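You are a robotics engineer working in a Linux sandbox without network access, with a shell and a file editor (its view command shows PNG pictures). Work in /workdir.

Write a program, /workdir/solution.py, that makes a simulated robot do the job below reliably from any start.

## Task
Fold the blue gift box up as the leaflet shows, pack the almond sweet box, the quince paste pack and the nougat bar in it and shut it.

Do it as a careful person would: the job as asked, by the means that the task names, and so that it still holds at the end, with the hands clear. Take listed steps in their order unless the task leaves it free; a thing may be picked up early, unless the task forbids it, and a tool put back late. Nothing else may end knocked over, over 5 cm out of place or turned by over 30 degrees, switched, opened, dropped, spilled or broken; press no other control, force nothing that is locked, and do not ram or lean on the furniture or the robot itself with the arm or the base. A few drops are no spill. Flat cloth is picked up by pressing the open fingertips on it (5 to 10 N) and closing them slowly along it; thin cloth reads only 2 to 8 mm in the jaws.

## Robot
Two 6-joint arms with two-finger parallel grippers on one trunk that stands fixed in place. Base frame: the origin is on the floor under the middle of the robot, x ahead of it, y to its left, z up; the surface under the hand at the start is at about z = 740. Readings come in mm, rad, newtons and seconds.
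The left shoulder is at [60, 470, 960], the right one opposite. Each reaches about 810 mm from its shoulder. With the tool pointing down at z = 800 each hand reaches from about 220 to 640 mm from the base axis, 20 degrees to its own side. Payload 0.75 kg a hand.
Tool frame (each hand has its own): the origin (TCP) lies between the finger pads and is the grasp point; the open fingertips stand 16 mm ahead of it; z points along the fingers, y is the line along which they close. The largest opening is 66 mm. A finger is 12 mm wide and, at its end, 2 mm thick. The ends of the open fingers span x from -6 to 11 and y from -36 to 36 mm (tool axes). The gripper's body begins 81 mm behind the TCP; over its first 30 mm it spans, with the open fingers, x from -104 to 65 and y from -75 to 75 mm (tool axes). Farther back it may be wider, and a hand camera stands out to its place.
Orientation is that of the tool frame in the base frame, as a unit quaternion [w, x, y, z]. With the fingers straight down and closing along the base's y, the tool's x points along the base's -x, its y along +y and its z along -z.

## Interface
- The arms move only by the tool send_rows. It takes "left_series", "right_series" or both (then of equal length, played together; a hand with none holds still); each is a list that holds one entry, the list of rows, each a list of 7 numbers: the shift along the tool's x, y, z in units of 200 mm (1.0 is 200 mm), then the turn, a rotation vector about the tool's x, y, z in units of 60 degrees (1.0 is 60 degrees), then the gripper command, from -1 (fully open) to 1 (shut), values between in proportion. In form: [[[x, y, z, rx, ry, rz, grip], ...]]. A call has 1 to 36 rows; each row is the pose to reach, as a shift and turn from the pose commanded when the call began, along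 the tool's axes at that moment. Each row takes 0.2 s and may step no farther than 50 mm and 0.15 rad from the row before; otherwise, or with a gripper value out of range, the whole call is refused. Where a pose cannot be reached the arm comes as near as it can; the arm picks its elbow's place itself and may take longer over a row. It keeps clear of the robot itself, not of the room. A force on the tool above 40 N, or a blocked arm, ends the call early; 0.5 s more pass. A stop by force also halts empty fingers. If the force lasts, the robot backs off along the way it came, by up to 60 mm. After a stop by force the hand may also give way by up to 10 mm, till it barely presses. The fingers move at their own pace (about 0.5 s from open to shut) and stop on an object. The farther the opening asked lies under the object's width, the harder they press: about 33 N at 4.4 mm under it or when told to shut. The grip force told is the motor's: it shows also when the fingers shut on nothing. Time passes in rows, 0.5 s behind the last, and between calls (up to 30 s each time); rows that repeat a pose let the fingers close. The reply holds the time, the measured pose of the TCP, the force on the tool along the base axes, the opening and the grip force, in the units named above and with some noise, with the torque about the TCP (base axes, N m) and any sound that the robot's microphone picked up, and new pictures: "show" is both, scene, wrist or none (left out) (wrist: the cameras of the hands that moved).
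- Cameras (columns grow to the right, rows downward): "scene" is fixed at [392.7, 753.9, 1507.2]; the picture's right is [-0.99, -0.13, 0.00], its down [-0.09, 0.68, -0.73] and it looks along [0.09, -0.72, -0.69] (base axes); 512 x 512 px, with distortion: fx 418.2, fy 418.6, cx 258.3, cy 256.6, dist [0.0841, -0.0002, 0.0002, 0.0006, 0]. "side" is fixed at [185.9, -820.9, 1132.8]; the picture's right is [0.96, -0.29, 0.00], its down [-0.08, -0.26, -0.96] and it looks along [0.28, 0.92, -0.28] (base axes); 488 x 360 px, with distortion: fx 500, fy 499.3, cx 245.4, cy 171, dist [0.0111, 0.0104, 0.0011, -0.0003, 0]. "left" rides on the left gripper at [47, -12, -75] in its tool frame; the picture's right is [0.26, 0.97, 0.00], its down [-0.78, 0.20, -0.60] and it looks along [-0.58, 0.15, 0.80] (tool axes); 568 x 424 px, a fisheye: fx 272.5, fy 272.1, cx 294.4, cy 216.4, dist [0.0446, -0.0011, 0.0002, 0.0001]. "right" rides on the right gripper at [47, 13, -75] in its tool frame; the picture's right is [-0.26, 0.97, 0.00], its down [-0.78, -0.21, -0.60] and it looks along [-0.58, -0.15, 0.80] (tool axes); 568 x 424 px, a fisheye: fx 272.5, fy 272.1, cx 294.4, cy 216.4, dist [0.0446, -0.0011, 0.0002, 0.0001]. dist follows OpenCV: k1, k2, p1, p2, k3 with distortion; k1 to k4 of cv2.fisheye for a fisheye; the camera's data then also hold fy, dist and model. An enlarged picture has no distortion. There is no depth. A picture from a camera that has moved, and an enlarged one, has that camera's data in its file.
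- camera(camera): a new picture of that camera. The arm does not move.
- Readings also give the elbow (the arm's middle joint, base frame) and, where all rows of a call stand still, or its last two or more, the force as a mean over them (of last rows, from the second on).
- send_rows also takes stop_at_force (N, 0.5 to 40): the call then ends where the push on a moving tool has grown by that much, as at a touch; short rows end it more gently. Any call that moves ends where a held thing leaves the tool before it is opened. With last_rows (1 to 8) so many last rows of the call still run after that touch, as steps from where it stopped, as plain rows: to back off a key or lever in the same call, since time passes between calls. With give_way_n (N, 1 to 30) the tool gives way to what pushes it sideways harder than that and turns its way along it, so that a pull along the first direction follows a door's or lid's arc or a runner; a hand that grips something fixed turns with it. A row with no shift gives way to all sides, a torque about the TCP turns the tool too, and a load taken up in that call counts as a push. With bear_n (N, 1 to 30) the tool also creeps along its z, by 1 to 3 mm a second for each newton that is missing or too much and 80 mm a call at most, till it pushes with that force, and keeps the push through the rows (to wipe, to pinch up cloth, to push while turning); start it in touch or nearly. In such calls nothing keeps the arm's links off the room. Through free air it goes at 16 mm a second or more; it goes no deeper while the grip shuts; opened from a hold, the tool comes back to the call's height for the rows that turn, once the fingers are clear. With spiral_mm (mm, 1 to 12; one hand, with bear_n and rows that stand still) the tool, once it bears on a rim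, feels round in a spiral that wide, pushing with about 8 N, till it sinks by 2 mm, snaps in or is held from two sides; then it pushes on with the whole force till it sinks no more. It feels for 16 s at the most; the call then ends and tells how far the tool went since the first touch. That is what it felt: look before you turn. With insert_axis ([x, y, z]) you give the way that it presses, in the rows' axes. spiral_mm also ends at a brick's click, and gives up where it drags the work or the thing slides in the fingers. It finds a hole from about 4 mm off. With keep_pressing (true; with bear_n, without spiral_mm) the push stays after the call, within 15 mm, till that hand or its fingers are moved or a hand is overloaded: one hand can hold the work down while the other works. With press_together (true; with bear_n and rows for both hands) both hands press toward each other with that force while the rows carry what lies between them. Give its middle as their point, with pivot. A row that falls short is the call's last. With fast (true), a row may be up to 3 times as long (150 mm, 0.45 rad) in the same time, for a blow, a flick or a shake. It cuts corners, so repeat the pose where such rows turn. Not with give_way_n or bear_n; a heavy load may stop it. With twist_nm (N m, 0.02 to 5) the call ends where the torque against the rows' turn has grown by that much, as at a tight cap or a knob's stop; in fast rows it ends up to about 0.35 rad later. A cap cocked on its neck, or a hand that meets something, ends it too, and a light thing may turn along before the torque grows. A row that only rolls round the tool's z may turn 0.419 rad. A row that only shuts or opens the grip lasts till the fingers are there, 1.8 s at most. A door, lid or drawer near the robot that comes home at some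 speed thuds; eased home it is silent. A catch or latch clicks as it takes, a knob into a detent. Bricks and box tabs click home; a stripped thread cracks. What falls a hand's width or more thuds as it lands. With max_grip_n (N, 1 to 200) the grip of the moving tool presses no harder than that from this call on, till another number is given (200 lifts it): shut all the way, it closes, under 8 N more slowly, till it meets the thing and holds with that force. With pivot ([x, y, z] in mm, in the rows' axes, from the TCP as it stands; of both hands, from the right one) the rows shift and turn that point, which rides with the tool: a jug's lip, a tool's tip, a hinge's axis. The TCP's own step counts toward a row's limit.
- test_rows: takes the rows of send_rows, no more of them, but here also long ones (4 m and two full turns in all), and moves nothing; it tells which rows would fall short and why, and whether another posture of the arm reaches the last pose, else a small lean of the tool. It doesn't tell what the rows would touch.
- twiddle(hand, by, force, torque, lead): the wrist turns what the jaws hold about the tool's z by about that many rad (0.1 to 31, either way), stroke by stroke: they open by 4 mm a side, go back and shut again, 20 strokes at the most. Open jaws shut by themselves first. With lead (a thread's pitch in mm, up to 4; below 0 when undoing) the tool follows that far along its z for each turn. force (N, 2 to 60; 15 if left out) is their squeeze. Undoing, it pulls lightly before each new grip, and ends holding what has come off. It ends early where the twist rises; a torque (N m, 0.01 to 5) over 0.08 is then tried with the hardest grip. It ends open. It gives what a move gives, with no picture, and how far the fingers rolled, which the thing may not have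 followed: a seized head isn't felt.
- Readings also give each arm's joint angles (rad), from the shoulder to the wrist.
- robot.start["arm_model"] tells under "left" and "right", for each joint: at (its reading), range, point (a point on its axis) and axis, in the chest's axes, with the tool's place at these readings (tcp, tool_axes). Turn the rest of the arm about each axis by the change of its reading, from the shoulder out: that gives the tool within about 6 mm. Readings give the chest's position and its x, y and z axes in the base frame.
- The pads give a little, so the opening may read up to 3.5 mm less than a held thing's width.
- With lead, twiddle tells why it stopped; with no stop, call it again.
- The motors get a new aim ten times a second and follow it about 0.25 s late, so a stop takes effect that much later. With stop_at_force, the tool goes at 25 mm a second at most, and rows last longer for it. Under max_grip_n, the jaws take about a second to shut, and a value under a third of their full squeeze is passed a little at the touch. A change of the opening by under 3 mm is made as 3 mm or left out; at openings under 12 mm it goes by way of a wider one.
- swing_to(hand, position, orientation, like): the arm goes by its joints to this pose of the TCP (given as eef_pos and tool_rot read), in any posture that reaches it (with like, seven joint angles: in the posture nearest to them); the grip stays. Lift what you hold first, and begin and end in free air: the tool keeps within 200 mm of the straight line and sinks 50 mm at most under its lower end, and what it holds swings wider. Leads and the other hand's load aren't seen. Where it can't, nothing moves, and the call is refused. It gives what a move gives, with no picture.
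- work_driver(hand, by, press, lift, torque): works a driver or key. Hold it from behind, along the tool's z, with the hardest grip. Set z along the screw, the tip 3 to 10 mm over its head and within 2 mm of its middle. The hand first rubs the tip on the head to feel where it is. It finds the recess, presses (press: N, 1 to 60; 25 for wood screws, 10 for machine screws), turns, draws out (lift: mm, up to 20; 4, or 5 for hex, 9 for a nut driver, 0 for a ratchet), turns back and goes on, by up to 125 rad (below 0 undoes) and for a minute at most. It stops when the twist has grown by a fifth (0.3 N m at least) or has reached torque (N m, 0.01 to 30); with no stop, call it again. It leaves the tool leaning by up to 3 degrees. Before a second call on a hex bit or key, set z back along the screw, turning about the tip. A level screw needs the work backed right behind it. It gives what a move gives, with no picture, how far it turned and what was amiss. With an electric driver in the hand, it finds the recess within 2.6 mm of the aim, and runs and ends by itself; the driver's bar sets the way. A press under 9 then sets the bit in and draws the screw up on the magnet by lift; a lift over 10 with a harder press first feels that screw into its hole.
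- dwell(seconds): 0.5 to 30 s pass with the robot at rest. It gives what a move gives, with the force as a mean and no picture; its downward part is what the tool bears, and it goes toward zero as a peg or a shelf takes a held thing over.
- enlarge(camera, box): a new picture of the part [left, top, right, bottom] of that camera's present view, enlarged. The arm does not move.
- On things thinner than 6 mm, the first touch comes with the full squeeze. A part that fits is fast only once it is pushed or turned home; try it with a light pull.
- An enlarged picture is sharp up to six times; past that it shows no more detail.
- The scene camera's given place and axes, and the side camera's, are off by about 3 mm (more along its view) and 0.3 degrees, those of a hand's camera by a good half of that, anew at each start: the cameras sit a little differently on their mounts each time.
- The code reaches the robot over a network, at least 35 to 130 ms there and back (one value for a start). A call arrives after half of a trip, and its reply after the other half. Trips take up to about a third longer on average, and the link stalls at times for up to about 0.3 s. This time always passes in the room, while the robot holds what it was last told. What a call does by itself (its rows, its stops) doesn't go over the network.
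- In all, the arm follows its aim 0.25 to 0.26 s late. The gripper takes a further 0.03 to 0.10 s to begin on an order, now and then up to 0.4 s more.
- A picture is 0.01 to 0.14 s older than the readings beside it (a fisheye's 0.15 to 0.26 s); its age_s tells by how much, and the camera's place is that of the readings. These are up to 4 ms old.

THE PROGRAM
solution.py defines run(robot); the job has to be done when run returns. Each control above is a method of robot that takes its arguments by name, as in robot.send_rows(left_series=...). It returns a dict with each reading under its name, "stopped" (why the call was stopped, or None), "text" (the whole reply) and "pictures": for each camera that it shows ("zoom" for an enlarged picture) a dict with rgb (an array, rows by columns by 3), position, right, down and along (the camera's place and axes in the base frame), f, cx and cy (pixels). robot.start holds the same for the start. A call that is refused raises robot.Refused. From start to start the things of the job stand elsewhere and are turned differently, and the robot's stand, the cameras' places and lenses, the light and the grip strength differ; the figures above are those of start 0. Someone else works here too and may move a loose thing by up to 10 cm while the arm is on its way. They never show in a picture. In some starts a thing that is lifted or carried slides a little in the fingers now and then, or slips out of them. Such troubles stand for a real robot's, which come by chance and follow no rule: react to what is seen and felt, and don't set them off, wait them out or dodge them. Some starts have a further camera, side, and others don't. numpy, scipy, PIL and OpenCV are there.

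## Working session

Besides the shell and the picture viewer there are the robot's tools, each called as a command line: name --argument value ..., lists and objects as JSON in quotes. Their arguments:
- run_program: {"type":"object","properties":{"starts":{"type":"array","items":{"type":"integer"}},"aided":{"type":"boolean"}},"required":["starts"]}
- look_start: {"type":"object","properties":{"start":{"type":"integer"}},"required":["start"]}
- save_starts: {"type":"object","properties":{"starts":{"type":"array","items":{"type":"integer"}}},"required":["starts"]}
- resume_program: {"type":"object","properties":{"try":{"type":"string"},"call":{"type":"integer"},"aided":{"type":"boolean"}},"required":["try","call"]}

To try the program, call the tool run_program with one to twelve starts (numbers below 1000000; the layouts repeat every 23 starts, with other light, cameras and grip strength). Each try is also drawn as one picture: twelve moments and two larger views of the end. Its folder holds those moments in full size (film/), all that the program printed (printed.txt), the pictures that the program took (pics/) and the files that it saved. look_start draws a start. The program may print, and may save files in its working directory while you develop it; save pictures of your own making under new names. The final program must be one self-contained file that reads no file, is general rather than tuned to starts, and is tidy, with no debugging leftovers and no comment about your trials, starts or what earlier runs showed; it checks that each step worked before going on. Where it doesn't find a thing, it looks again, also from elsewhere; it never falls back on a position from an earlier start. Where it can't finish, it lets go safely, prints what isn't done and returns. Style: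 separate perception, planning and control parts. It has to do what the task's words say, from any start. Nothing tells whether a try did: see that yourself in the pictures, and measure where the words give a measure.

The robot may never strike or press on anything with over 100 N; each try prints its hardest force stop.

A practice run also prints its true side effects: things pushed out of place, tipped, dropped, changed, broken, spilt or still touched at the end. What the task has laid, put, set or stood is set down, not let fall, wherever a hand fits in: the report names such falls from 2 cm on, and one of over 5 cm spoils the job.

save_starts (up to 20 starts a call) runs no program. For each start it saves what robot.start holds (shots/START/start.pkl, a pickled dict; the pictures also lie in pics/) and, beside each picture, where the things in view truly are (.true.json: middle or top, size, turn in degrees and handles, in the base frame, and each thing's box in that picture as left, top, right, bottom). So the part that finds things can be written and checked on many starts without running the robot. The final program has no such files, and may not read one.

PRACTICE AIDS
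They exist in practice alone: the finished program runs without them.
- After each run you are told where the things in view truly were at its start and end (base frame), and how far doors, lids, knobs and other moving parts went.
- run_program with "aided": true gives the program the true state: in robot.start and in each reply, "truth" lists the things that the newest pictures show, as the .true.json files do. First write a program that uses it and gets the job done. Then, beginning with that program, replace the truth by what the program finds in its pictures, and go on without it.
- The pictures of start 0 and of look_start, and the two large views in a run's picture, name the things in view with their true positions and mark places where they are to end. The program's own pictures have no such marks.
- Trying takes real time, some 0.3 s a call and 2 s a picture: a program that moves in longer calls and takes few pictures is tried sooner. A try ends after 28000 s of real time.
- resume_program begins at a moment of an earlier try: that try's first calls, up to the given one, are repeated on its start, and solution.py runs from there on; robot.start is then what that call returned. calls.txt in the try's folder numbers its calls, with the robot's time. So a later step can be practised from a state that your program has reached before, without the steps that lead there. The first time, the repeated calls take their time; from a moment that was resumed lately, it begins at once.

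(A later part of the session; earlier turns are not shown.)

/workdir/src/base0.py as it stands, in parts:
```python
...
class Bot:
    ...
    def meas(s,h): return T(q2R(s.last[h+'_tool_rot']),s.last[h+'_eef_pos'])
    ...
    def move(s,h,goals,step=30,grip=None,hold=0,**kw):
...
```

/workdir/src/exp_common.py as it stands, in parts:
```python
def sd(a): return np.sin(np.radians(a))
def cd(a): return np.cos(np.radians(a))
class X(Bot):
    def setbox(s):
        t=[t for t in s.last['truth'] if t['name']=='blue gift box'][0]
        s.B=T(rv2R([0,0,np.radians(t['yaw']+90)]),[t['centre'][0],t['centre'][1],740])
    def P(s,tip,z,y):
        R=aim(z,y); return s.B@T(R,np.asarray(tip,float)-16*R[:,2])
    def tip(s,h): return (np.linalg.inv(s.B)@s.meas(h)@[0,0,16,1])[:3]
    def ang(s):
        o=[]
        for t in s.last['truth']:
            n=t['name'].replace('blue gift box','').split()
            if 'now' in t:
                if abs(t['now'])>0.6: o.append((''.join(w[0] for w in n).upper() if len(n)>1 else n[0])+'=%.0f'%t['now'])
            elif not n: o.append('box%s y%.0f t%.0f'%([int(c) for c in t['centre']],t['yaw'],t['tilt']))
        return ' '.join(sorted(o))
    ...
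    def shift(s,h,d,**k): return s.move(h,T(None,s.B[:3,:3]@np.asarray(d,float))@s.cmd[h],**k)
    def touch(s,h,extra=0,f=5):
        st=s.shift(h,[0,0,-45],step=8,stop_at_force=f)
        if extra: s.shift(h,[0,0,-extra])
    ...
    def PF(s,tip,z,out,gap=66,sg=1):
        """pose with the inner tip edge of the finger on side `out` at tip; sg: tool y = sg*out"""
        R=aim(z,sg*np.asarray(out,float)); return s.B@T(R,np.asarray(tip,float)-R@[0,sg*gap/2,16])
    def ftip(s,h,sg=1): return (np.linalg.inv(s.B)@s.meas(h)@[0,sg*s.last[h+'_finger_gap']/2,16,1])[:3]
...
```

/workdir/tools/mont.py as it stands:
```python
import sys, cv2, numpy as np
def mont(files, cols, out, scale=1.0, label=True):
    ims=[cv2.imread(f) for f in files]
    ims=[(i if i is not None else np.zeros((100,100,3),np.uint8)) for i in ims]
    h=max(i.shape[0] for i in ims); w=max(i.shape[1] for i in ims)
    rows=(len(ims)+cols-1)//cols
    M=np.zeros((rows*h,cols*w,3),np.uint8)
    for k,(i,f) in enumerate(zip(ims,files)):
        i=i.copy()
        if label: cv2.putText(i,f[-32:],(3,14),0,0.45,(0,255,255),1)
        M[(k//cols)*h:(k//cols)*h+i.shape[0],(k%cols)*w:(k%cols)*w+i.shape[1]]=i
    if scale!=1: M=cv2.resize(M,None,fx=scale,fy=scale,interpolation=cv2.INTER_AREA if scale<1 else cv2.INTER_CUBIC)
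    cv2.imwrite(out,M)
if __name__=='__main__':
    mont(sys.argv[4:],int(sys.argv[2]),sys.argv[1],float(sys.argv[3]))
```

run_program --starts '[0]' --aided true

```text
start 0: the program ran to its end; ended at 49 s after 51 calls; force stops 0; side effects: none; picture: runs/008_start0/film.png
truly, at the start (base frame, mm): blue gift box middle [377.0, 130.0, 741.0], turned -90.0 degrees; almond sweet box middle [588.0, -241.0, 761.0], turned -126.0 degrees; blue gift box inside top [381.0, 130.0, 743.0], turned -90.0 degrees; quince paste pack middle [520.0, -186.0, 761.0], turned -135.0 degrees; nougat bar middle [457.0, -137.0, 762.0], turned -125.0 degrees; blue gift box front wall middle [289.0, 129.0, 741.0], turned to 0.0 degrees (shut 90.0, open 0.0); blue gift box left front ear middle [289.0, 239.0, 741.0], turned to -0.0 degrees (shut 90.0, open 0.0); blue gift box left outer wall middle [376.0, 250.0, 741.0], turned to -0.0 degrees (shut 90.0, open 0.0); blue gift box right front ear middle [291.0, 19.0, 741.0], turned to -0.0 degrees (shut 90.0, open 0.0); blue gift box back wall middle [465.0, 131.0, 741.0], turned to -0.0 degrees (shut 90.0, open 0.0); blue gift box right outer wall middle [378.0, 10.0, 741.0], turned to -0.0 degrees (shut 90.0, open 0.0); blue gift box left wall top middle [375.0, 285.0, 741.0], turned to 0.0 degrees (shut 90.0, open 0.0); blue gift box left back ear middle [462.0, 241.0, 741.0], turned to 0.0 degrees (shut 90.0, open 0.0); blue gift box right wall top middle [378.0, -25.0, 741.0], turned to 0.0 degrees (shut 90.0, open 0.0); blue gift box right back ear middle [464.0, 21.0, 741.0], turned to 0.0 degrees (shut 90.0, open 0.0); blue gift box left inner wall middle [375.0, 319.0, 741.0], turned to 0.0 degrees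 (shut 90.0, open 0.0)
truly, at the end (base frame, mm): blue gift box middle [379.0, 121.0, 742.0], turned -90.0 degrees; almond sweet box middle [588.0, -241.0, 761.0], turned -126.0 degrees; blue gift box inside top [383.0, 121.0, 743.0], turned -90.0 degrees; quince paste pack middle [520.0, -186.0, 761.0], turned -135.0 degrees; nougat bar middle [457.0, -137.0, 762.0], turned -125.0 degrees; blue gift box right outer wall middle [379.0, 1.0, 742.0], turned to 0.0 degrees (shut 90.0, open 0.0); blue gift box back wall middle [467.0, 121.0, 742.0], turned to -0.0 degrees (shut 90.0, open 0.0); blue gift box right back ear middle [466.0, 11.0, 742.0], turned to 0.0 degrees (shut 90.0, open 0.0); blue gift box right wall top middle [379.0, -34.0, 742.0], turned to 0.0 degrees (shut 90.0, open 0.0); blue gift box front wall middle [291.0, 121.0, 742.0], turned to 0.1 degrees (shut 90.0, open 0.0); blue gift box right front ear middle [292.0, 11.0, 742.0], turned to 0.0 degrees (shut 90.0, open 0.0); blue gift box right inner wall middle [379.0, -68.0, 742.0], turned to 0.0 degrees (shut 90.0, open 0.0); blue gift box left lid wing middle [553.0, 221.0, 742.0], turned to 0.0 degrees (shut 90.0, open 0.0); blue gift box lid middle [553.0, 121.0, 742.0], turned to -0.0 degrees (shut 90.0, open 0.0); blue gift box right lid wing middle [554.0, 21.0, 742.0], turned to 0.0 degrees (shut 90.0, open 0.0); blue gift box left outer wall middle [378.0, 241.0, 742.0], turned to 0.0 degrees (shut 90.0, open 0.0)
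truly, parts that move: blue gift box front wall turns from 90 (shut) to 0 (open) degrees: 0 at the start, 0 to 0.1 on the way, 0.1 at the end; blue gift box left front ear turns from 90 (shut) to 0 (open) degrees: -0 at the start, -0 to -0 on the way, -0 at the end; blue gift box left outer wall turns from 90 (shut) to 0 (open) degrees: -0 at the start, -0 to -0 on the way, 0 at the end; blue gift box right front ear turns from 90 (shut) to 0 (open) degrees: -0 at the start, -0 to -0 on the way, 0 at the end; blue gift box back wall turns from 90 (shut) to 0 (open) degrees: -0 at the start, -0 to -0 on the way, -0 at the end; blue gift box right outer wall turns from 90 (shut) to 0 (open) degrees: -0 at the start, -0 to -0 on the way, 0 at the end; blue gift box left wall top turns from 90 (shut) to 0 (open) degrees: 0 at the start, 0 to 0 on the way, 0 at the end; blue gift box left back ear turns from 90 (shut) to 0 (open) degrees: 0 at the start, 0 to 0 on the way, 0 at the end
 on the tool changed by as much
in l ftip [-83.1 142.1   0.9] F [-2.  2.  0.] box[379, 133, 741] y-90 t0 
in l ftip [-83.  136.9   1.3] F [-2.  3.  1.] box[379, 133, 741] y-90 t0 
in l ftip [-82.7 131.3   2.8] F [-4.  3.  1.] box[379, 130, 741] y-89 t0 
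in l ftip [-83.2 126.    4.3] F [-2.  2.  1.] box[379, 130, 741] y-89 t0 
up l ftip [-85.5 127.9   4.4] F [-0.  1. -4.] box[379, 130, 741] y-89 t0 
up l ftip [-86.4 126.1  11.7] F [ 0.  1. -4.] box[379, 130, 741] y-89 t0 
up l ftip [-85.4 122.8  18. ] F [-1.  1. -5.] box[379, 130, 741] y-89 t0 
up l ftip [-85.1 117.8  25.3] F [-1.  1. -4.] box[379, 130, 741] y-89 t0 
up l ftip [-85.4 109.   32.8] F [-0. -0. -4.] box[379, 130, 741] y-89 t0 
rel l ftip [-82.9 143.1  41. ] F [ 3. -3. -2.] box[379, 130, 741] y-89 t0 
touch lean57 l ftip [ 77.4 146.1  -1.6] F [-1.  2.  3.] box[379, 130, 741] y-89 t0 the force on the tool changed by as much
in l ftip [ 77.5 146.   -1.7] F [-4.  5.  3.] box[379, 130, 741] y-89 t0 
in l ftip [ 78.4 145.3  -1.6] F [-4.  7.  5.] box[379, 130, 741] y-89 t0 
in l ftip [ 79.2 138.4  -1.1] F [-2.  1. -0.] box[379, 130, 742] y-89 t0 
in l ftip [ 75.6 128.1  -1.2] F [-3.  0.  0.] box[379, 121, 741] y-90 t0 
up l ftip [ 76.2 127.6   0.8] F [ 2. -0. -4.] box[379, 121, 742] y-90 t0 
up l ftip [ 78.  126.7   8.8] F [ 3. -0. -4.] box[379, 121, 742] y-90 t0 
up l ftip [ 78.1 121.9  16. ] F [ 5.  0. -3.] box[379, 121, 742] y-90 t0 
up l ftip [ 77.3 115.6  23.4] F [ 3. -0. -5.] box[379, 121, 742] y-90 t0 
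up l ftip [ 76.3 107.4  32. ] F [ 3. -1. -4.] box[379, 121, 742] y-90 t0 
rel l ftip [ 76.9 143.9  37.8] F [ 5. -1. -4.] box[379, 121, 742] y-90 t0 
touch lean30 l ftip [187.6 142.1   0.2] F [-2.  1.  1.] box[379, 121, 742] y-90 t0 the force on the tool changed by as much
in l ftip [187.6 142.    0.2] F [1. 0. 2.] box[379, 121, 742] y-90 t0 
in l ftip [183.  132.5   0.2] F [-5.  1.  0.] box[379, 121, 742] y-90 t0 
in l ftip [185.6 128.4   4.1] F [-7.  1.  2.] box[379, 121, 742] y-90 t0 
in l ftip [186.2 121.7   6.2] F [-7.  3.  1.] box[379, 121, 742] y-90 t0 
up l ftip [184.5 121.9   6.7] F [-4.  2. -0.] box[379, 121, 742] y-90 t0 
up l ftip [181.4 120.6   6.6] F [-1.  2. -2.] box[379, 121, 742] y-90 t0 
up l ftip [180.5 118.3  11.7] F [ 1. -0. -3.] box[379, 121, 742] y-90 t0 
up l ftip [179.8 112.   18.6] F [ 0. -0. -4.] box[379, 121, 742] y-90 t0 
up l ftip [180.8 104.2  27.5] F [ 1.  0. -4.] box[379, 121, 742] y-90 t0 
rel l ftip [184.3 141.   36.3] F [ 8. -2. -2.] box[379, 121, 742] y-90 t0
```

```bash
cd /workdir; head -2 runs/008_start0/printed.txt; python3 tools/mont.py view/a.png 3 0.8 runs/008_start0/pics/*zoom.png
```

```text
hold r tip [ 15.3 -48.4   0.6] F [ 0.  1. 11.] box[378, 133, 741] y-90 t0  
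touch lean15 l ftip [-80.2 143.4   0.3] F [ 1. -1.  1.] box[379, 133, 741] y-90 t0 the force on the tool changed by as much
```

View /workdir/view/a.png

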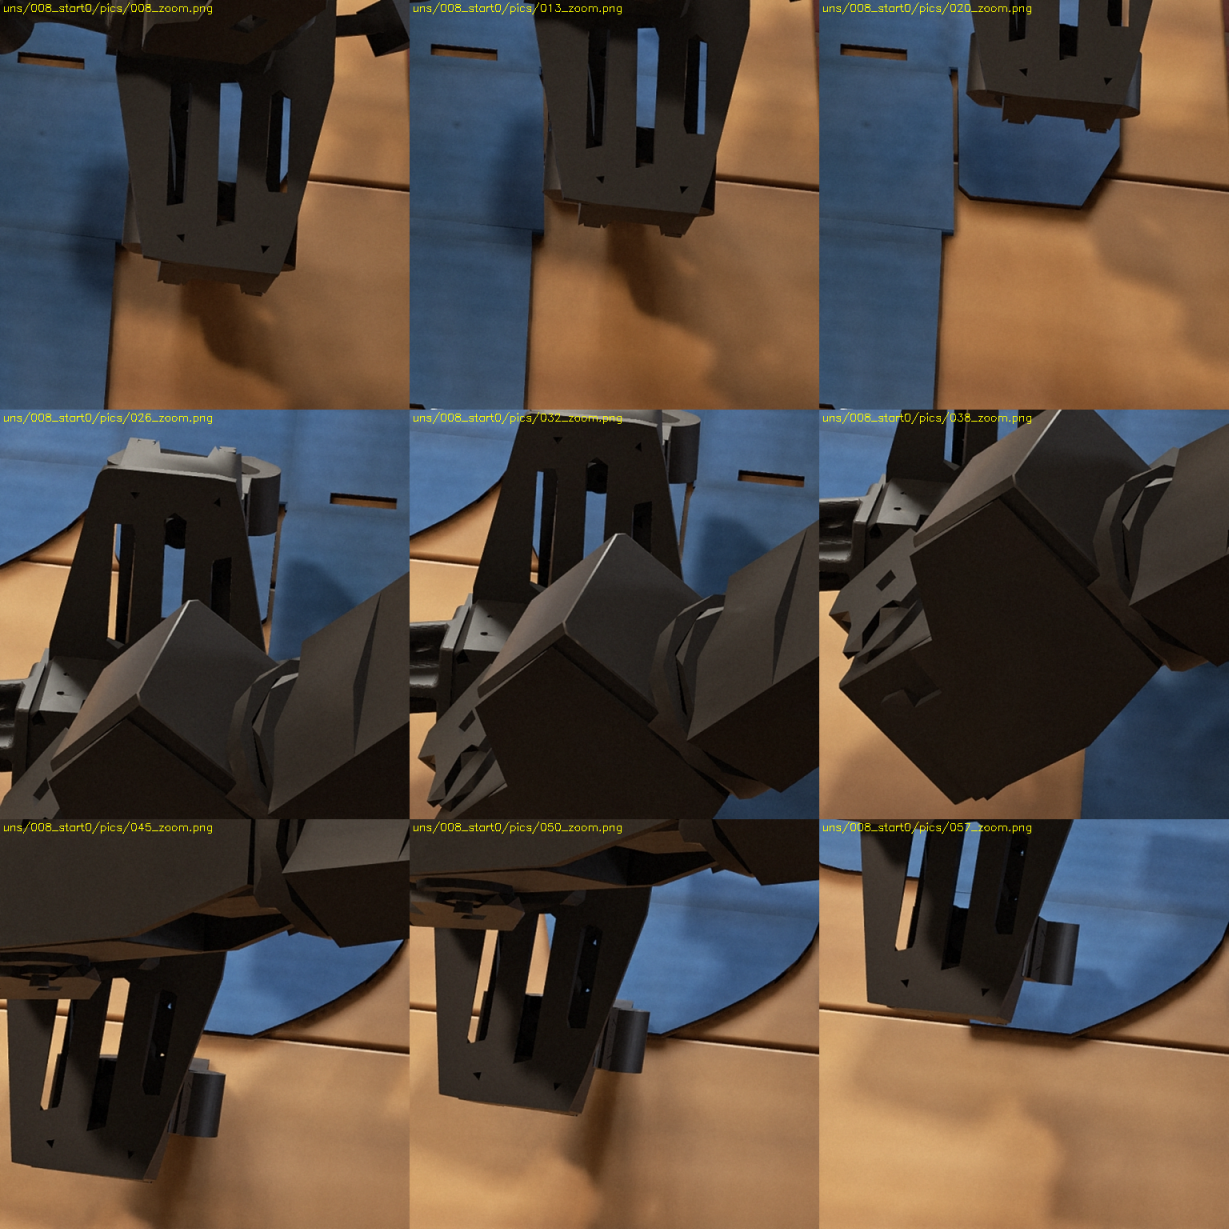

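```bash
cd /workdir; cat > src/e5.py <<'E'
def run(robot):
    b=X(robot); b.setbox()
    zr=[0,sd(15),-cd(15)]
    b.move('right',[b.P([10,-200,200],zr,[0,1,0]),b.P([10,-50,25],zr,[0,1,0])],grip=1); b.touch('right',30,8); b.say('right','hold')
    zl=lambda a:[0,-sd(a),-cd(a)]
    Y=[0,1,0]
    def say(t): print(t,'L',b.ftip('left'),np.array(b.last['left_wrist_force']).round(0),'R',b.tip('right')[:2],np.array(b.last['right_wrist_force']).round(0),b.ang())
    for u,v,lean,R in((82,138,55,53),(-82,138,10,53)):
        b.setbox()
        b.move('left',[b.PF([u,v+10,120],zl(lean),Y),b.PF([u,v+8,15],zl(lean),Y)],grip=-1); b.touch('left',0,3); say('touch lean%d'%lean)
        for i in range(6):
            b.shift('left',[0,-5,0]); say('in')
        robot.camera(camera='left')
        for d in ([0,-2,7],[0,-3,7],[0,-3,7],[0,-6,8],[0,-8,8]):
            b.shift('left',d); say('up')
        robot.camera(camera='left')
        b.shift('left',[0,40,5]); say('rel')
        b.shift('left',[0,10,90])
E
cat src/base0.py src/exp_common.py src/e5.py > solution.py
```

```text
(no output)
```

run_program --starts '[0]' --aided true

```text
start 0: the program ran to its end; ended at 39 s after 37 calls; force stops 0; side effects: none; picture: runs/009_start0/film.png
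truly, at the start (base frame, mm): blue gift box middle [377.0, 130.0, 741.0], turned -90.0 degrees; almond sweet box middle [588.0, -241.0, 761.0], turned -126.0 degrees; blue gift box inside top [381.0, 130.0, 743.0], turned -90.0 degrees; quince paste pack middle [520.0, -186.0, 761.0], turned -135.0 degrees; nougat bar middle [457.0, -137.0, 762.0], turned -125.0 degrees; blue gift box front wall middle [289.0, 129.0, 741.0], turned to 0.0 degrees (shut 90.0, open 0.0); blue gift box left front ear middle [289.0, 239.0, 741.0], turned to -0.0 degrees (shut 90.0, open 0.0); blue gift box left outer wall middle [376.0, 250.0, 741.0], turned to -0.0 degrees (shut 90.0, open 0.0); blue gift box right front ear middle [291.0, 19.0, 741.0], turned to -0.0 degrees (shut 90.0, open 0.0); blue gift box back wall middle [465.0, 131.0, 741.0], turned to -0.0 degrees (shut 90.0, open 0.0); blue gift box right outer wall middle [378.0, 10.0, 741.0], turned to -0.0 degrees (shut 90.0, open 0.0); blue gift box left wall top middle [375.0, 285.0, 741.0], turned to 0.0 degrees (shut 90.0, open 0.0); blue gift box left back ear middle [462.0, 241.0, 741.0], turned to 0.0 degrees (shut 90.0, open 0.0); blue gift box right wall top middle [378.0, -25.0, 741.0], turned to 0.0 degrees (shut 90.0, open 0.0); blue gift box right back ear middle [464.0, 21.0, 741.0], turned to 0.0 degrees (shut 90.0, open 0.0); blue gift box left inner wall middle [375.0, 319.0, 741.0], turned to 0.0 degrees (shut 90.0, open 0.0)
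truly, at the end (base frame, mm): blue gift box middle [373.0, 98.0, 742.0], turned -92.0 degrees; almond sweet box middle [589.0, -243.0, 761.0], turned -125.0 degrees; blue gift box inside top [377.0, 98.0, 743.0], turned -92.0 degrees; quince paste pack middle [521.0, -189.0, 761.0], turned -134.0 degrees; nougat bar middle [458.0, -140.0, 762.0], turned -124.0 degrees; blue gift box back wall middle [461.0, 95.0, 742.0], turned to 0.0 degrees (shut 90.0, open 0.0); blue gift box right outer wall middle [368.0, -22.0, 742.0], turned to 0.1 degrees (shut 90.0, open 0.0); blue gift box right back ear middle [455.0, -15.0, 742.0], turned to 0.2 degrees (shut 90.0, open 0.0); blue gift box front wall middle [285.0, 102.0, 742.0], turned to 0.0 degrees (shut 90.0, open 0.0); blue gift box right wall top middle [366.0, -56.0, 742.0], turned to -0.0 degrees (shut 90.0, open 0.0); blue gift box left outer wall middle [378.0, 218.0, 742.0], turned to -0.0 degrees (shut 90.0, open 0.0); blue gift box left back ear middle [464.0, 204.0, 742.0], turned to 0.1 degrees (shut 90.0, open 0.0); blue gift box right front ear middle [282.0, -8.0, 742.0], turned to 0.0 degrees (shut 90.0, open 0.0); blue gift box left front ear middle [291.0, 212.0, 742.0], turned to 1.0 degrees (shut 90.0, open 0.0); blue gift box lid middle [547.0, 91.0, 742.0], turned to 0.0 degrees (shut 90.0, open 0.0); blue gift box left wall top middle [380.0, 253.0, 741.0], turned to 0.0 degrees (shut 90.0, open 0.0)
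truly, parts that move: blue gift box front wall turns from 90 (shut) to 0 (open) degrees: 0 at the start, 0 to 0.1 on the way, 0 at the end; blue gift box left front ear turns from 90 (shut) to 0 (open) degrees: -0 at the start, -0 to 1.5 on the way, 1 at the end; blue gift box left outer wall turns from 90 (shut) to 0 (open) degrees: -0 at the start, -0 to 0.2 on the way, -0 at the end; blue gift box right front ear turns from 90 (shut) to 0 (open) degrees: -0 at the start, -0 to -0 on the way, 0 at the end; blue gift box back wall turns from 90 (shut) to 0 (open) degrees: -0 at the start, -0 to -0 on the way, 0 at the end; blue gift box right outer wall turns from 90 (shut) to 0 (open) degrees: -0 at the start, -0 to 0.1 on the way, 0.1 at the end; blue gift box left wall top turns from 90 (shut) to 0 (open) degrees: 0 at the start, 0 to 0 on the way, 0 at the end; blue gift box left back ear turns from 90 (shut) to 0 (open) degrees: 0 at the start, 0 to 0.1 on the way, 0.1 at the end
 [ 13.9 -50.1] [ -7. -11.   2.] box[380, 136, 741] y-90 t0
in L [ 78.9 144.   -1.5] [-4.  6.  6.] R [ 13.9 -50.1] [ -8. -10.   1.] box[380, 136, 741] y-90 t0
in L [ 78.9 144.1  -1.6] [-7.  9.  9.] R [ 14. -50.] [ -7. -10.   1.] box[380, 136, 741] y-90 t0
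in L [ 81.8 141.6  -1.3] [-5.  9.  8.] R [ 14.1 -49.9] [-6. -9.  1.] box[380, 136, 741] y-90 t0
in L [ 78.4 125.1  -1.3] [-4.  2.  1.] R [ 14.1 -49.8] [-7. -9.  2.] box[380, 124, 742] y-92 t0
in L [ 78.5 120.1  -0.8] [-4.  2.  1.] R [ 14.2 -49.8] [-6. -8.  2.] box[380, 120, 742] y-92 t0
in L [ 79.  115.2  -0.3] [-4.  1.  2.] R [ 14.1 -49.7] [-6. -9.  1.] box[380, 115, 742] y-92 t0
up L [ 78.2 114.4  -0.2] [ 1.  0. -2.] R [ 14.2 -49.6] [-6. -8.  1.] box[379, 114, 741] y-92 t0
up L [ 77.7 110.    4.6] [ 2. -1. -4.] R [ 14.2 -49.6] [-6. -9.  1.] box[379, 113, 741] y-92 t0
up L [ 78.5 106.3  11.7] [ 4.  0. -5.] R [ 14.3 -49.5] [-5. -7.  1.] box[379, 113, 741] y-92 t0
up L [ 78.3 100.4  19.9] [ 3. -1. -4.] R [ 14.3 -49.5] [-5. -7.  2.] box[379, 113, 741] y-92 t0
up L [77.  92.6 27.3] [ 3. -1. -5.] R [ 14.4 -49.5] [-5. -6.  1.] box[379, 113, 741] y-92 t0
rel L [ 78.8 130.4  34.6] [ 5. -1. -5.] R [ 14.4 -49.4] [-5. -6.  0.] box[379, 113, 741] y-92 t0
touch lean10 L [-77.1 146.9   0.4] [0. 0. 1.] R [ 16.2 -26.9] [-5. -8.  2.] box[379, 113, 741] y-92 t0
in L [-80.3 144.    0.3] [-2.  2.  0.] R [ 16.2 -26.9] [-3. -6.  2.] box[379, 113, 741] y-92 t0
in L [-79.7 139.1   0.5] [-3.  4.  2.] R [ 16.3 -26.8] [-4. -6.  2.] box[379, 113, 741] y-92 t0
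in L [-80.  134.6   0.7] [-3.  3.  2.] R [ 16.3 -26.8] [-4. -6.  1.] box[379, 113, 741] y-92 t0
in L [-79.6 133.6   0.6] [-4.  6.  3.] R [ 16.4 -26.7] [-3. -5.  0.] box[379, 112, 742] y-92 t0
in L [-81.  127.3   0.3] [-3.  6.  3.] R [ 16.4 -26.7] [-3. -6.  1.] box[377, 106, 742] y-92 t0
in L [-80.2 123.4   0.2] [-3.  6.  4.] R [ 16.4 -26.6] [-3. -5.  1.] box[376, 102, 742] y-93 t0
up L [-82.7 121.4   1.9] [ 0.  1. -4.] R [ 16.5 -26.6] [-3. -6.  1.] LFE=2 box[374, 100, 742] y-92 t0
up L [-82.9 118.1   8.4] [ 0.  0. -5.] R [ 16.5 -26.6] [-3. -4.  1.] LFE=1 box[373, 98, 742] y-92 t0
up L [-82.4 114.4  15.3] [ 0.  1. -3.] R [ 16.5 -26.5] [-3. -5.  1.] LFE=1 box[373, 98, 742] y-92 t0
up L [-81.4 108.6  23.3] [-0.  0. -3.] R [ 16.6 -26.5] [-4. -4.  1.] LFE=1 box[373, 98, 742] y-92 t0
up L [-81.3 100.2  31.7] [ 0.  1. -4.] R [ 16.6 -26.5] [-2. -5.  1.] LFE=1 box[373, 98, 742] y-92 t0
rel L [-80.6 133.5  38.9] [ 2. -4. -4.] R [ 16.6 -26.4] [-3. -4.  1.] LFE=1 box[373, 98, 742] y-92 t0
```

```bash
cd /workdir; head -2 runs/009_start0/printed.txt; python3 tools/mont.py view/a.png 3 0.9 runs/009_start0/pics/0[1-9]*left.png runs/009_start0/film/0[38]*
```

```text
hold r tip [ 16.7 -45.8   0.2] F [ -7. -11.  21.] box[380, 135, 741] y-90 t0  
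touch lean55 L [ 78.8 144.1  -1.5] [-2.  0.  3.] R [ 13.9 -50.1] [ -7. -11.   2.] box[380, 136, 741] y-90 t0
```

View /workdir/view/a.png

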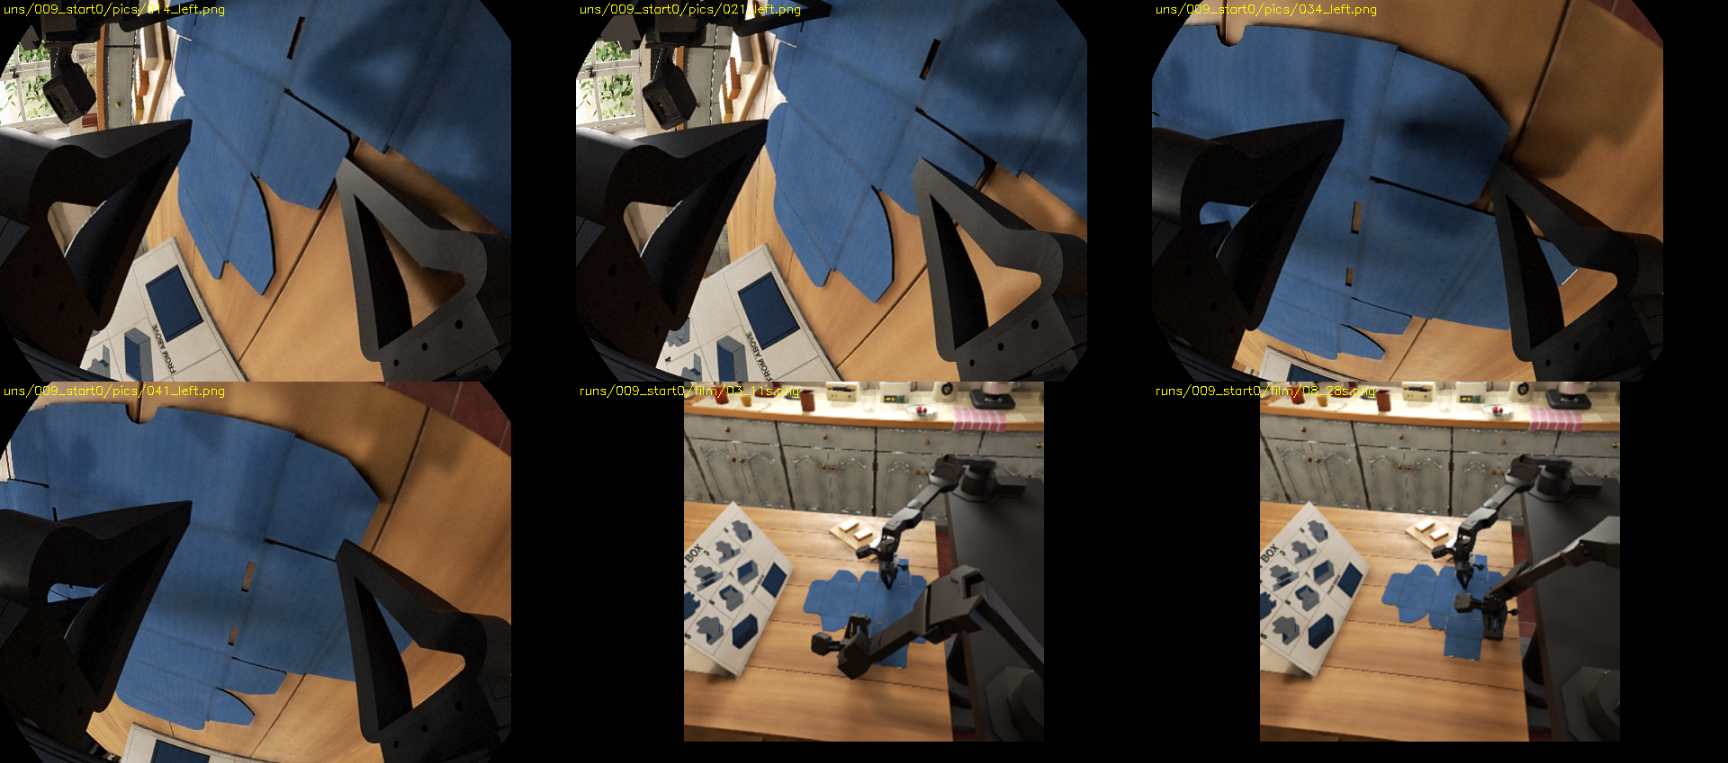

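```bash
cd /workdir
cat >> src/exp_common.py <<'E'
    def press(s,h,f=15,n=8):
        s.last=s.r.send_rows(**{h+'_series':[[[0,0,0,0,0,0,float(s.grip[h])]]*n]},bear_n=f,keep_pressing=True)
        s.cmd[h]=s.meas(h)
E
sed -i "s/b.touch('right',30,8); b.say('right','hold')/b.touch('right',0,5); b.press('right',15); b.say('right','hold'); print(b.last['text'].split('\\\\n')[0])/; s/robot.camera(camera='left')/pass/" src/e5.py
cat src/base0.py src/exp_common.py src/e5.py > solution.py
```

```text
(no output)
```

run_program --starts '[0]' --aided true

```text
start 0: the program ran to its end; ended at 38 s after 33 calls; force stops 0; side effects: sweet box is still touched; picture: runs/010_start0/film.png
truly, at the start (base frame, mm): blue gift box middle [377.0, 130.0, 741.0], turned -90.0 degrees; almond sweet box middle [588.0, -241.0, 761.0], turned -126.0 degrees; blue gift box inside top [381.0, 130.0, 743.0], turned -90.0 degrees; quince paste pack middle [520.0, -186.0, 761.0], turned -135.0 degrees; nougat bar middle [457.0, -137.0, 762.0], turned -125.0 degrees; blue gift box front wall middle [289.0, 129.0, 741.0], turned to 0.0 degrees (shut 90.0, open 0.0); blue gift box left front ear middle [289.0, 239.0, 741.0], turned to -0.0 degrees (shut 90.0, open 0.0); blue gift box left outer wall middle [376.0, 250.0, 741.0], turned to -0.0 degrees (shut 90.0, open 0.0); blue gift box right front ear middle [291.0, 19.0, 741.0], turned to -0.0 degrees (shut 90.0, open 0.0); blue gift box back wall middle [465.0, 131.0, 741.0], turned to -0.0 degrees (shut 90.0, open 0.0); blue gift box right outer wall middle [378.0, 10.0, 741.0], turned to -0.0 degrees (shut 90.0, open 0.0); blue gift box left wall top middle [375.0, 285.0, 741.0], turned to 0.0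 degrees (shut 90.0, open 0.0); blue gift box left back ear middle [462.0, 241.0, 741.0], turned to 0.0 degrees (shut 90.0, open 0.0); blue gift box right wall top middle [378.0, -25.0, 741.0], turned to 0.0 degrees (shut 90.0, open 0.0); blue gift box right back ear middle [464.0, 21.0, 741.0], turned to 0.0 degrees (shut 90.0, open 0.0); blue gift box left inner wall middle [375.0, 319.0, 741.0], turned to 0.0 degrees (shut 90.0, open 0.0)
truly, at the end (base frame, mm): blue gift box middle [387.0, 123.0, 741.0], turned -92.0 degrees; almond sweet box middle [588.0, -241.0, 761.0], turned -126.0 degrees; blue gift box inside top [391.0, 123.0, 743.0], turned -92.0 degrees; quince paste pack middle [520.0, -186.0, 761.0], turned -135.0 degrees; nougat bar middle [457.0, -137.0, 762.0], turned -125.0 degrees; blue gift box right outer wall middle [383.0, 3.0, 742.0], turned to 0.0 degrees (shut 90.0, open 0.0); blue gift box back wall middle [475.0, 120.0, 741.0], turned to 0.0 degrees (shut 90.0, open 0.0); blue gift box right back ear middle [470.0, 10.0, 742.0], turned to 0.1 degrees (shut 90.0, open 0.0); blue gift box right wall top middle [382.0, -32.0, 742.0], turned to -0.0 degrees (shut 90.0, open 0.0); blue gift box front wall middle [299.0, 126.0, 742.0], turned to 0.0 degrees (shut 90.0, open 0.0); blue gift box right front ear middle [297.0, 16.0, 742.0], turned to 0.0 degrees (shut 90.0, open 0.0); blue gift box right inner wall middle [380.0, -66.0, 742.0], turned to -0.0 degrees (shut 90.0, open 0.0); blue gift box left front ear middle [304.0, 236.0, 745.0], turned to 9.0 degrees (shut 90.0, open 0.0); blue gift box left outer wall middle [391.0, 243.0, 742.0], turned to 0.1 degrees (shut 90.0, open 0.0); blue gift box left wall top middle [393.0, 278.0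, 742.0], turned to 0.0 degrees (shut 90.0, open 0.0); blue gift box lid middle [561.0, 117.0, 742.0], turned to 0.0 degrees (shut 90.0, open 0.0)
truly, parts that move: blue gift box front wall turns from 90 (shut) to 0 (open) degrees: 0 at the start, 0 to 1 on the way, 0 at the end; blue gift box left front ear turns from 90 (shut) to 0 (open) degrees: -0 at the start, -0 to 31.4 on the way, 9 at the end; blue gift box left outer wall turns from 90 (shut) to 0 (open) degrees: -0 at the start, -0 to 0.1 on the way, 0.1 at the end; blue gift box right front ear turns from 90 (shut) to 0 (open) degrees: -0 at the start, -0 to -0 on the way, 0 at the end; blue gift box back wall turns from 90 (shut) to 0 (open) degrees: -0 at the start, -0 to -0 on the way, 0 at the end; blue gift box right outer wall turns from 90 (shut) to 0 (open) degrees: -0 at the start, -0 to -0 on the way, 0 at the end; blue gift box left wall top turns from 90 (shut) to 0 (open) degrees: 0 at the start, 0 to 0 on the way, 0 at the end; blue gift box left back ear turns from 90 (shut) to 0 (open) degrees: 0 at the start, 0 to 38.1 on the way, 13.7 at the end
7.6] [7. 7. 5.] box[377, 131, 741] y-90 t0
in L [ 78.2 143.   -1.6] [-5.  5.  5.] R [ 16.7 -46.8] [3. 4. 5.] box[378, 132, 741] y-90 t0
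in L [ 78.4 142.8  -1.6] [-7.  8. 10.] R [ 16.8 -46.7] [4. 2. 6.] box[378, 132, 741] y-90 t0
in L [ 81.4 141.2  -1.7] [-8. 12. 13.] R [ 16.8 -46.7] [3. 3. 6.] box[378, 132, 741] y-90 t0
in L [ 85.  135.8  -1.2] [-2.  5.  3.] R [ 17.4 -47. ] [4. 2. 6.] box[381, 132, 741] y-92 t0
in L [ 86.3 133.3  -1.4] [-1.  6.  1.] R [ 17.9 -47.5] [2. 1. 6.] box[383, 131, 741] y-94 t0
in L [ 88.4 131.9  -1.2] [-4.  8.  3.] R [ 18.1 -47.9] [2. 0. 8.] box[384, 131, 741] y-95 t0
up L [ 88.3 131.9  -1.3] [ 5.  7. -3.] R [ 18.1 -48. ] [2. 1. 7.] box[384, 131, 741] y-95 t0
up L [ 88.8 130.3   3.2] [ 4.  7. -4.] R [ 18.4 -48.3] [ 2. -0.  6.] LBE=4 box[384, 130, 741] y-95 t0
up L [ 90.1 127.9  10.5] [ 5.  8. -4.] R [ 18.7 -48.4] [2. 0. 6.] LBE=12 box[385, 130, 741] y-96 t0
up L [ 91.8 123.1  20.5] [ 5.  9. -1.] R [ 18.7 -48.7] [ 2. -1.  6.] LBE=23 box[385, 129, 741] y-96 t0
up L [ 92.1 115.1  31.9] [ 3. 10.  3.] R [ 18.8 -48.8] [0. 0. 6.] LBE=38 box[386, 129, 741] y-97 t0
rel L [ 78.5 131.4  33.7] [ 5. -1. -4.] R [ 18.8 -48.5] [2. 0. 6.] LBE=14 box[386, 129, 741] y-97 t0
touch lean10 L [-77.2 147.5   0.3] [ 0. -0.  0.] R [ 15.3 -44.5] [3. 1. 6.] box[386, 129, 741] y-97 t0
in L [-79.8 145.7   0.3] [-2.  3.  1.] R [ 15.3 -44.1] [ 0. -4.  9.] box[386, 130, 741] y-97 t0
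in L [-79.5 140.2   1. ] [-2.  3.  1.] R [ 15.3 -44.1] [-1. -4.  8.] box[386, 130, 741] y-97 t0
in L [-78.8 135.7   1. ] [-4.  2.  2.] R [ 15.2 -44. ] [-0. -4.  8.] box[386, 130, 741] y-97 t0
in L [-78.7 135.3   0.8] [-3.  6.  4.] R [ 15.2 -44. ] [-1. -5.  8.] box[386, 130, 741] y-97 t0
in L [-78.6 135.    0.3] [-3. 10.  6.] R [ 15.4 -44.1] [ 0. -5.  8.] box[386, 130, 741] y-97 t0
in L [-78.6 134.3   0.1] [-3. 12.  7.] R [ 15.7 -44.3] [-1. -4.  9.] box[386, 129, 741] y-97 t0
up L [-84.1 129.8   0.8] [-4.  8. -0.] R [ 16.6 -44.4] [-2. -5. 12.] LFE=1 box[385, 128, 741] y-95 t0
up L [-85.8 128.1   5.3] [-2.  8. -4.] R [ 17.  -44.5] [ 0. -5.  8.] LFE=5 box[385, 127, 741] y-94 t0
up L [-86.3 125.9  12.1] [-1.  8. -4.] R [ 17.3 -44.8] [-1. -5.  8.] LFE=13 box[385, 127, 741] y-94 t0
up L [-86.4 121.4  19.2] [-2.  9. -4.] R [ 18.5 -45.2] [-1. -4.  9.] LFE=21 box[386, 125, 741] y-93 t0
up L [-85.6 114.1  28.4] [-3. 10.  1.] R [ 19.9 -45.8] [ 1. -5.  9.] FW=1 LFE=31 box[387, 123, 741] y-92 t0
rel L [-78.8 134.7  39.7] [ 4. -3. -2.] R [ 19.8 -45.5] [-0. -3.  8.] LFE=9 box[387, 123, 741] y-92 t0
```

```bash
cd /workdir
grep -n "" runs/010_start0/calls.txt | sed -n 17,22p
cat > src/e6.py <<'E'
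def run(robot):
    b=X(robot); b.grip={'left':-1,'right':1}
    b.last=robot.dwell(seconds=0.5); b.setbox()
    Y=[0,1,0]; zl=lambda a:[0,-sd(a),-cd(a)]
    def say(t): print(t,'L',b.tip('left'),np.array(b.last['left_wrist_force']).round(0),b.ang())
    def at(a,r=44): return b.PF([84,85+r*cd(a)+1.5*sd(a),1.5+r*sd(a)-1.5*cd(a)],zl(55),Y,gap=0)
    b.move('left',b.P([84,160,30],zl(55),Y),grip=1); b.move('left',b.P([84,150,3],zl(55),Y),step=10); say('low')
    b.move('left',[b.P([84,135,5],zl(55),Y),at(20),at(30)],step=5); say('under')
    a0=30
    for a in (60,90,105,120,135,150,170):
        b.move('left',[at(x) for x in range(a0,a+1,5)],step=6); say('fold%d'%a)
        b.move('left',[at(x) for x in range(a,max(a-60,20),-5)],step=6); say('rel'); a0=max(a-55,20)
        if a in(90,120):
            b.last=robot.dwell(seconds=20); say('wait')
E
cat src/base0.py src/exp_common.py src/e6.py > solution.py
```

```text
17:17 20.8 s send_rows
18:18 22.2 s send_rows
19:19 25.0 s send_rows
20:20 26.7 s send_rows
21:21 27.5 s send_rows
22:22 28.3 s send_rows
```

resume_program --try "010_start0" --call 17 --aided true

```text
start 0: the program ran to its end; ended at 112 s after 20 calls; force stops 0; side effects: sweet box is still touched; picture: runs/011_start0/film.png
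truly, at the start (base frame, mm): blue gift box middle [377.0, 130.0, 741.0], turned -90.0 degrees; almond sweet box middle [588.0, -241.0, 761.0], turned -126.0 degrees; blue gift box inside top [381.0, 130.0, 743.0], turned -90.0 degrees; quince paste pack middle [520.0, -186.0, 761.0], turned -135.0 degrees; nougat bar middle [457.0, -137.0, 762.0], turned -125.0 degrees; blue gift box front wall middle [289.0, 129.0, 741.0], turned to 0.0 degrees (shut 90.0, open 0.0); blue gift box left front ear middle [289.0, 239.0, 741.0], turned to -0.0 degrees (shut 90.0, open 0.0); blue gift box left outer wall middle [376.0, 250.0, 741.0], turned to -0.0 degrees (shut 90.0, open 0.0); blue gift box right front ear middle [291.0, 19.0, 741.0], turned to -0.0 degrees (shut 90.0, open 0.0); blue gift box back wall middle [465.0, 131.0, 741.0], turned to -0.0 degrees (shut 90.0, open 0.0); blue gift box right outer wall middle [378.0, 10.0, 741.0], turned to -0.0 degrees (shut 90.0, open 0.0); blue gift box left wall top middle [375.0, 285.0, 741.0], turned to 0.0 degrees (shut 90.0, open 0.0); blue gift box left back ear middle [462.0, 241.0, 741.0], turned to 0.0 degrees (shut 90.0, open 0.0); blue gift box right wall top middle [378.0, -25.0, 741.0], turned to 0.0 degrees (shut 90.0, open 0.0); blue gift box right back ear middle [464.0, 21.0, 741.0], turned to 0.0 degrees (shut 90.0, open 0.0); blue gift box left inner wall middle [375.0, 319.0, 741.0], turned to 0.0 degrees (shut 90.0, open 0.0)
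truly, at the end (base frame, mm): blue gift box middle [386.0, 130.0, 741.0], turned -97.0 degrees; almond sweet box middle [588.0, -241.0, 761.0], turned -126.0 degrees; blue gift box inside top [390.0, 129.0, 743.0], turned -97.0 degrees; quince paste pack middle [520.0, -186.0, 761.0], turned -135.0 degrees; nougat bar middle [457.0, -137.0, 762.0], turned -125.0 degrees; blue gift box left back ear middle [486.0, 226.0, 751.0], turned to 22.0 degrees (shut 90.0, open 0.0); blue gift box right outer wall middle [371.0, 11.0, 742.0], turned to 0.0 degrees (shut 90.0, open 0.0); blue gift box back wall middle [474.0, 118.0, 741.0], turned to 0.0 degrees (shut 90.0, open 0.0); blue gift box right back ear middle [458.0, 9.0, 742.0], turned to 0.0 degrees (shut 90.0, open 0.0); blue gift box right wall top middle [366.0, -24.0, 742.0], turned to -0.0 degrees (shut 90.0, open 0.0); blue gift box left lid wing middle [573.0, 206.0, 742.0], turned to 0.0 degrees (shut 90.0, open 0.0); blue gift box left outer wall middle [402.0, 249.0, 741.0], turned to 0.0 degrees (shut 90.0, open 0.0); blue gift box front wall middle [299.0, 141.0, 742.0], turned to 0.0 degrees (shut 90.0, open 0.0); blue gift box right front ear middle [286.0, 32.0, 742.0], turned to 0.0 degrees (shut 90.0, open 0.0); blue gift box left wall top middle [406.0, 283.0, 742.0], turned to 0.0 degrees (shut 90.0, open 0.0); blue gift box lid middle [559.0, 107.0, 742.0], turned to -0.0 degrees (shut 90.0, open 0.0)
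truly, parts that move: blue gift box front wall turns from 90 (shut) to 0 (open) degrees: 0 at the start, 0 to 0.1 on the way, 0 at the end; blue gift box left front ear turns from 90 (shut) to 0 (open) degrees: -0 at the start, -0 to -0 on the way, -0 at the end; blue gift box left outer wall turns from 90 (shut) to 0 (open) degrees: -0 at the start, -0 to 0.1 on the way, 0 at the end; blue gift box right front ear turns from 90 (shut) to 0 (open) degrees: -0 at the start, -0 to -0 on the way, 0 at the end; blue gift box back wall turns from 90 (shut) to 0 (open) degrees: -0 at the start, -0 to -0 on the way, 0 at the end; blue gift box right outer wall turns from 90 (shut) to 0 (open) degrees: -0 at the start, -0 to -0 on the way, 0 at the end; blue gift box left wall top turns from 90 (shut) to 0 (open) degrees: 0 at the start, 0 to 0 on the way, 0 at the end; blue gift box left back ear turns from 90 (shut) to 0 (open) degrees: 0 at the start, 0 to 50.6 on the way, 22 at the end
low L [ 84.  150.8  11.6] [-5.  1.  4.] LBE=14 box[386, 129, 741] y-97 t0
under L [ 86.8 131.4  21.5] [ 6.  2. -5.] LBE=25 box[386, 129, 741] y-97 t0
fold60 L [ 87.1 116.8  39.5] [ 5.  3. -2.] LBE=51 box[387, 129, 741] y-97 t0
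rel L [ 84.1 123.   26.3] [-5. -0.  3.] LBE=22 box[387, 129, 741] y-97 t0
fold90 L [82.7 89.2 43.4] [ 4.  0. -3.] LBE=22 box[387, 129, 741] y-97 t0
rel L [ 84.5 119.8  33.5] [-5.  1.  2.] LBE=22 box[386, 129, 741] y-97 t0
wait L [ 85.7 120.5  32.8] [-2.  0.  1.] LBE=22 box[386, 129, 741] y-97 t0
fold105 L [81.7 77.5 42.9] [ 2. -1. -4.] LBE=22 box[386, 129, 741] y-97 t0
rel L [ 86.2 111.7  43.1] [-0. -1.  2.] LBE=22 box[386, 129, 741] y-97 t0
fold120 L [81.7 66.9 43.5] [-3.  2.  1.] LBE=22 box[386, 129, 741] y-97 t0
rel L [ 83.4 101.8  43.3] [ 2. -1. -2.] LBE=22 box[386, 130, 741] y-97 t0
wait L [ 83.2 102.6  44.2] [ 0. -1. -1.] LBE=22 box[386, 130, 741] y-97 t0
fold135 L [83.9 57.2 41.2] [-6.  2.  3.] LBE=22 box[386, 130, 741] y-97 t0
rel L [84.3 91.6 44.2] [ 4. -2. -3.] LBE=22 box[386, 130, 741] y-97 t0
fold150 L [83.9 50.1 31.7] [-5.  2.  3.] LBE=22 box[386, 130, 741] y-97 t0
rel L [83.2 81.1 43.9] [ 6. -2. -4.] LBE=22 box[386, 130, 741] y-97 t0
fold170 L [84.4 44.1 17.8] [-4.  1.  4.] LBE=22 box[386, 130, 741] y-97 t0
rel L [82.4 66.4 40.2] [ 6. -2. -5.] LBE=22 box[386, 130, 741] y-97 t0
```

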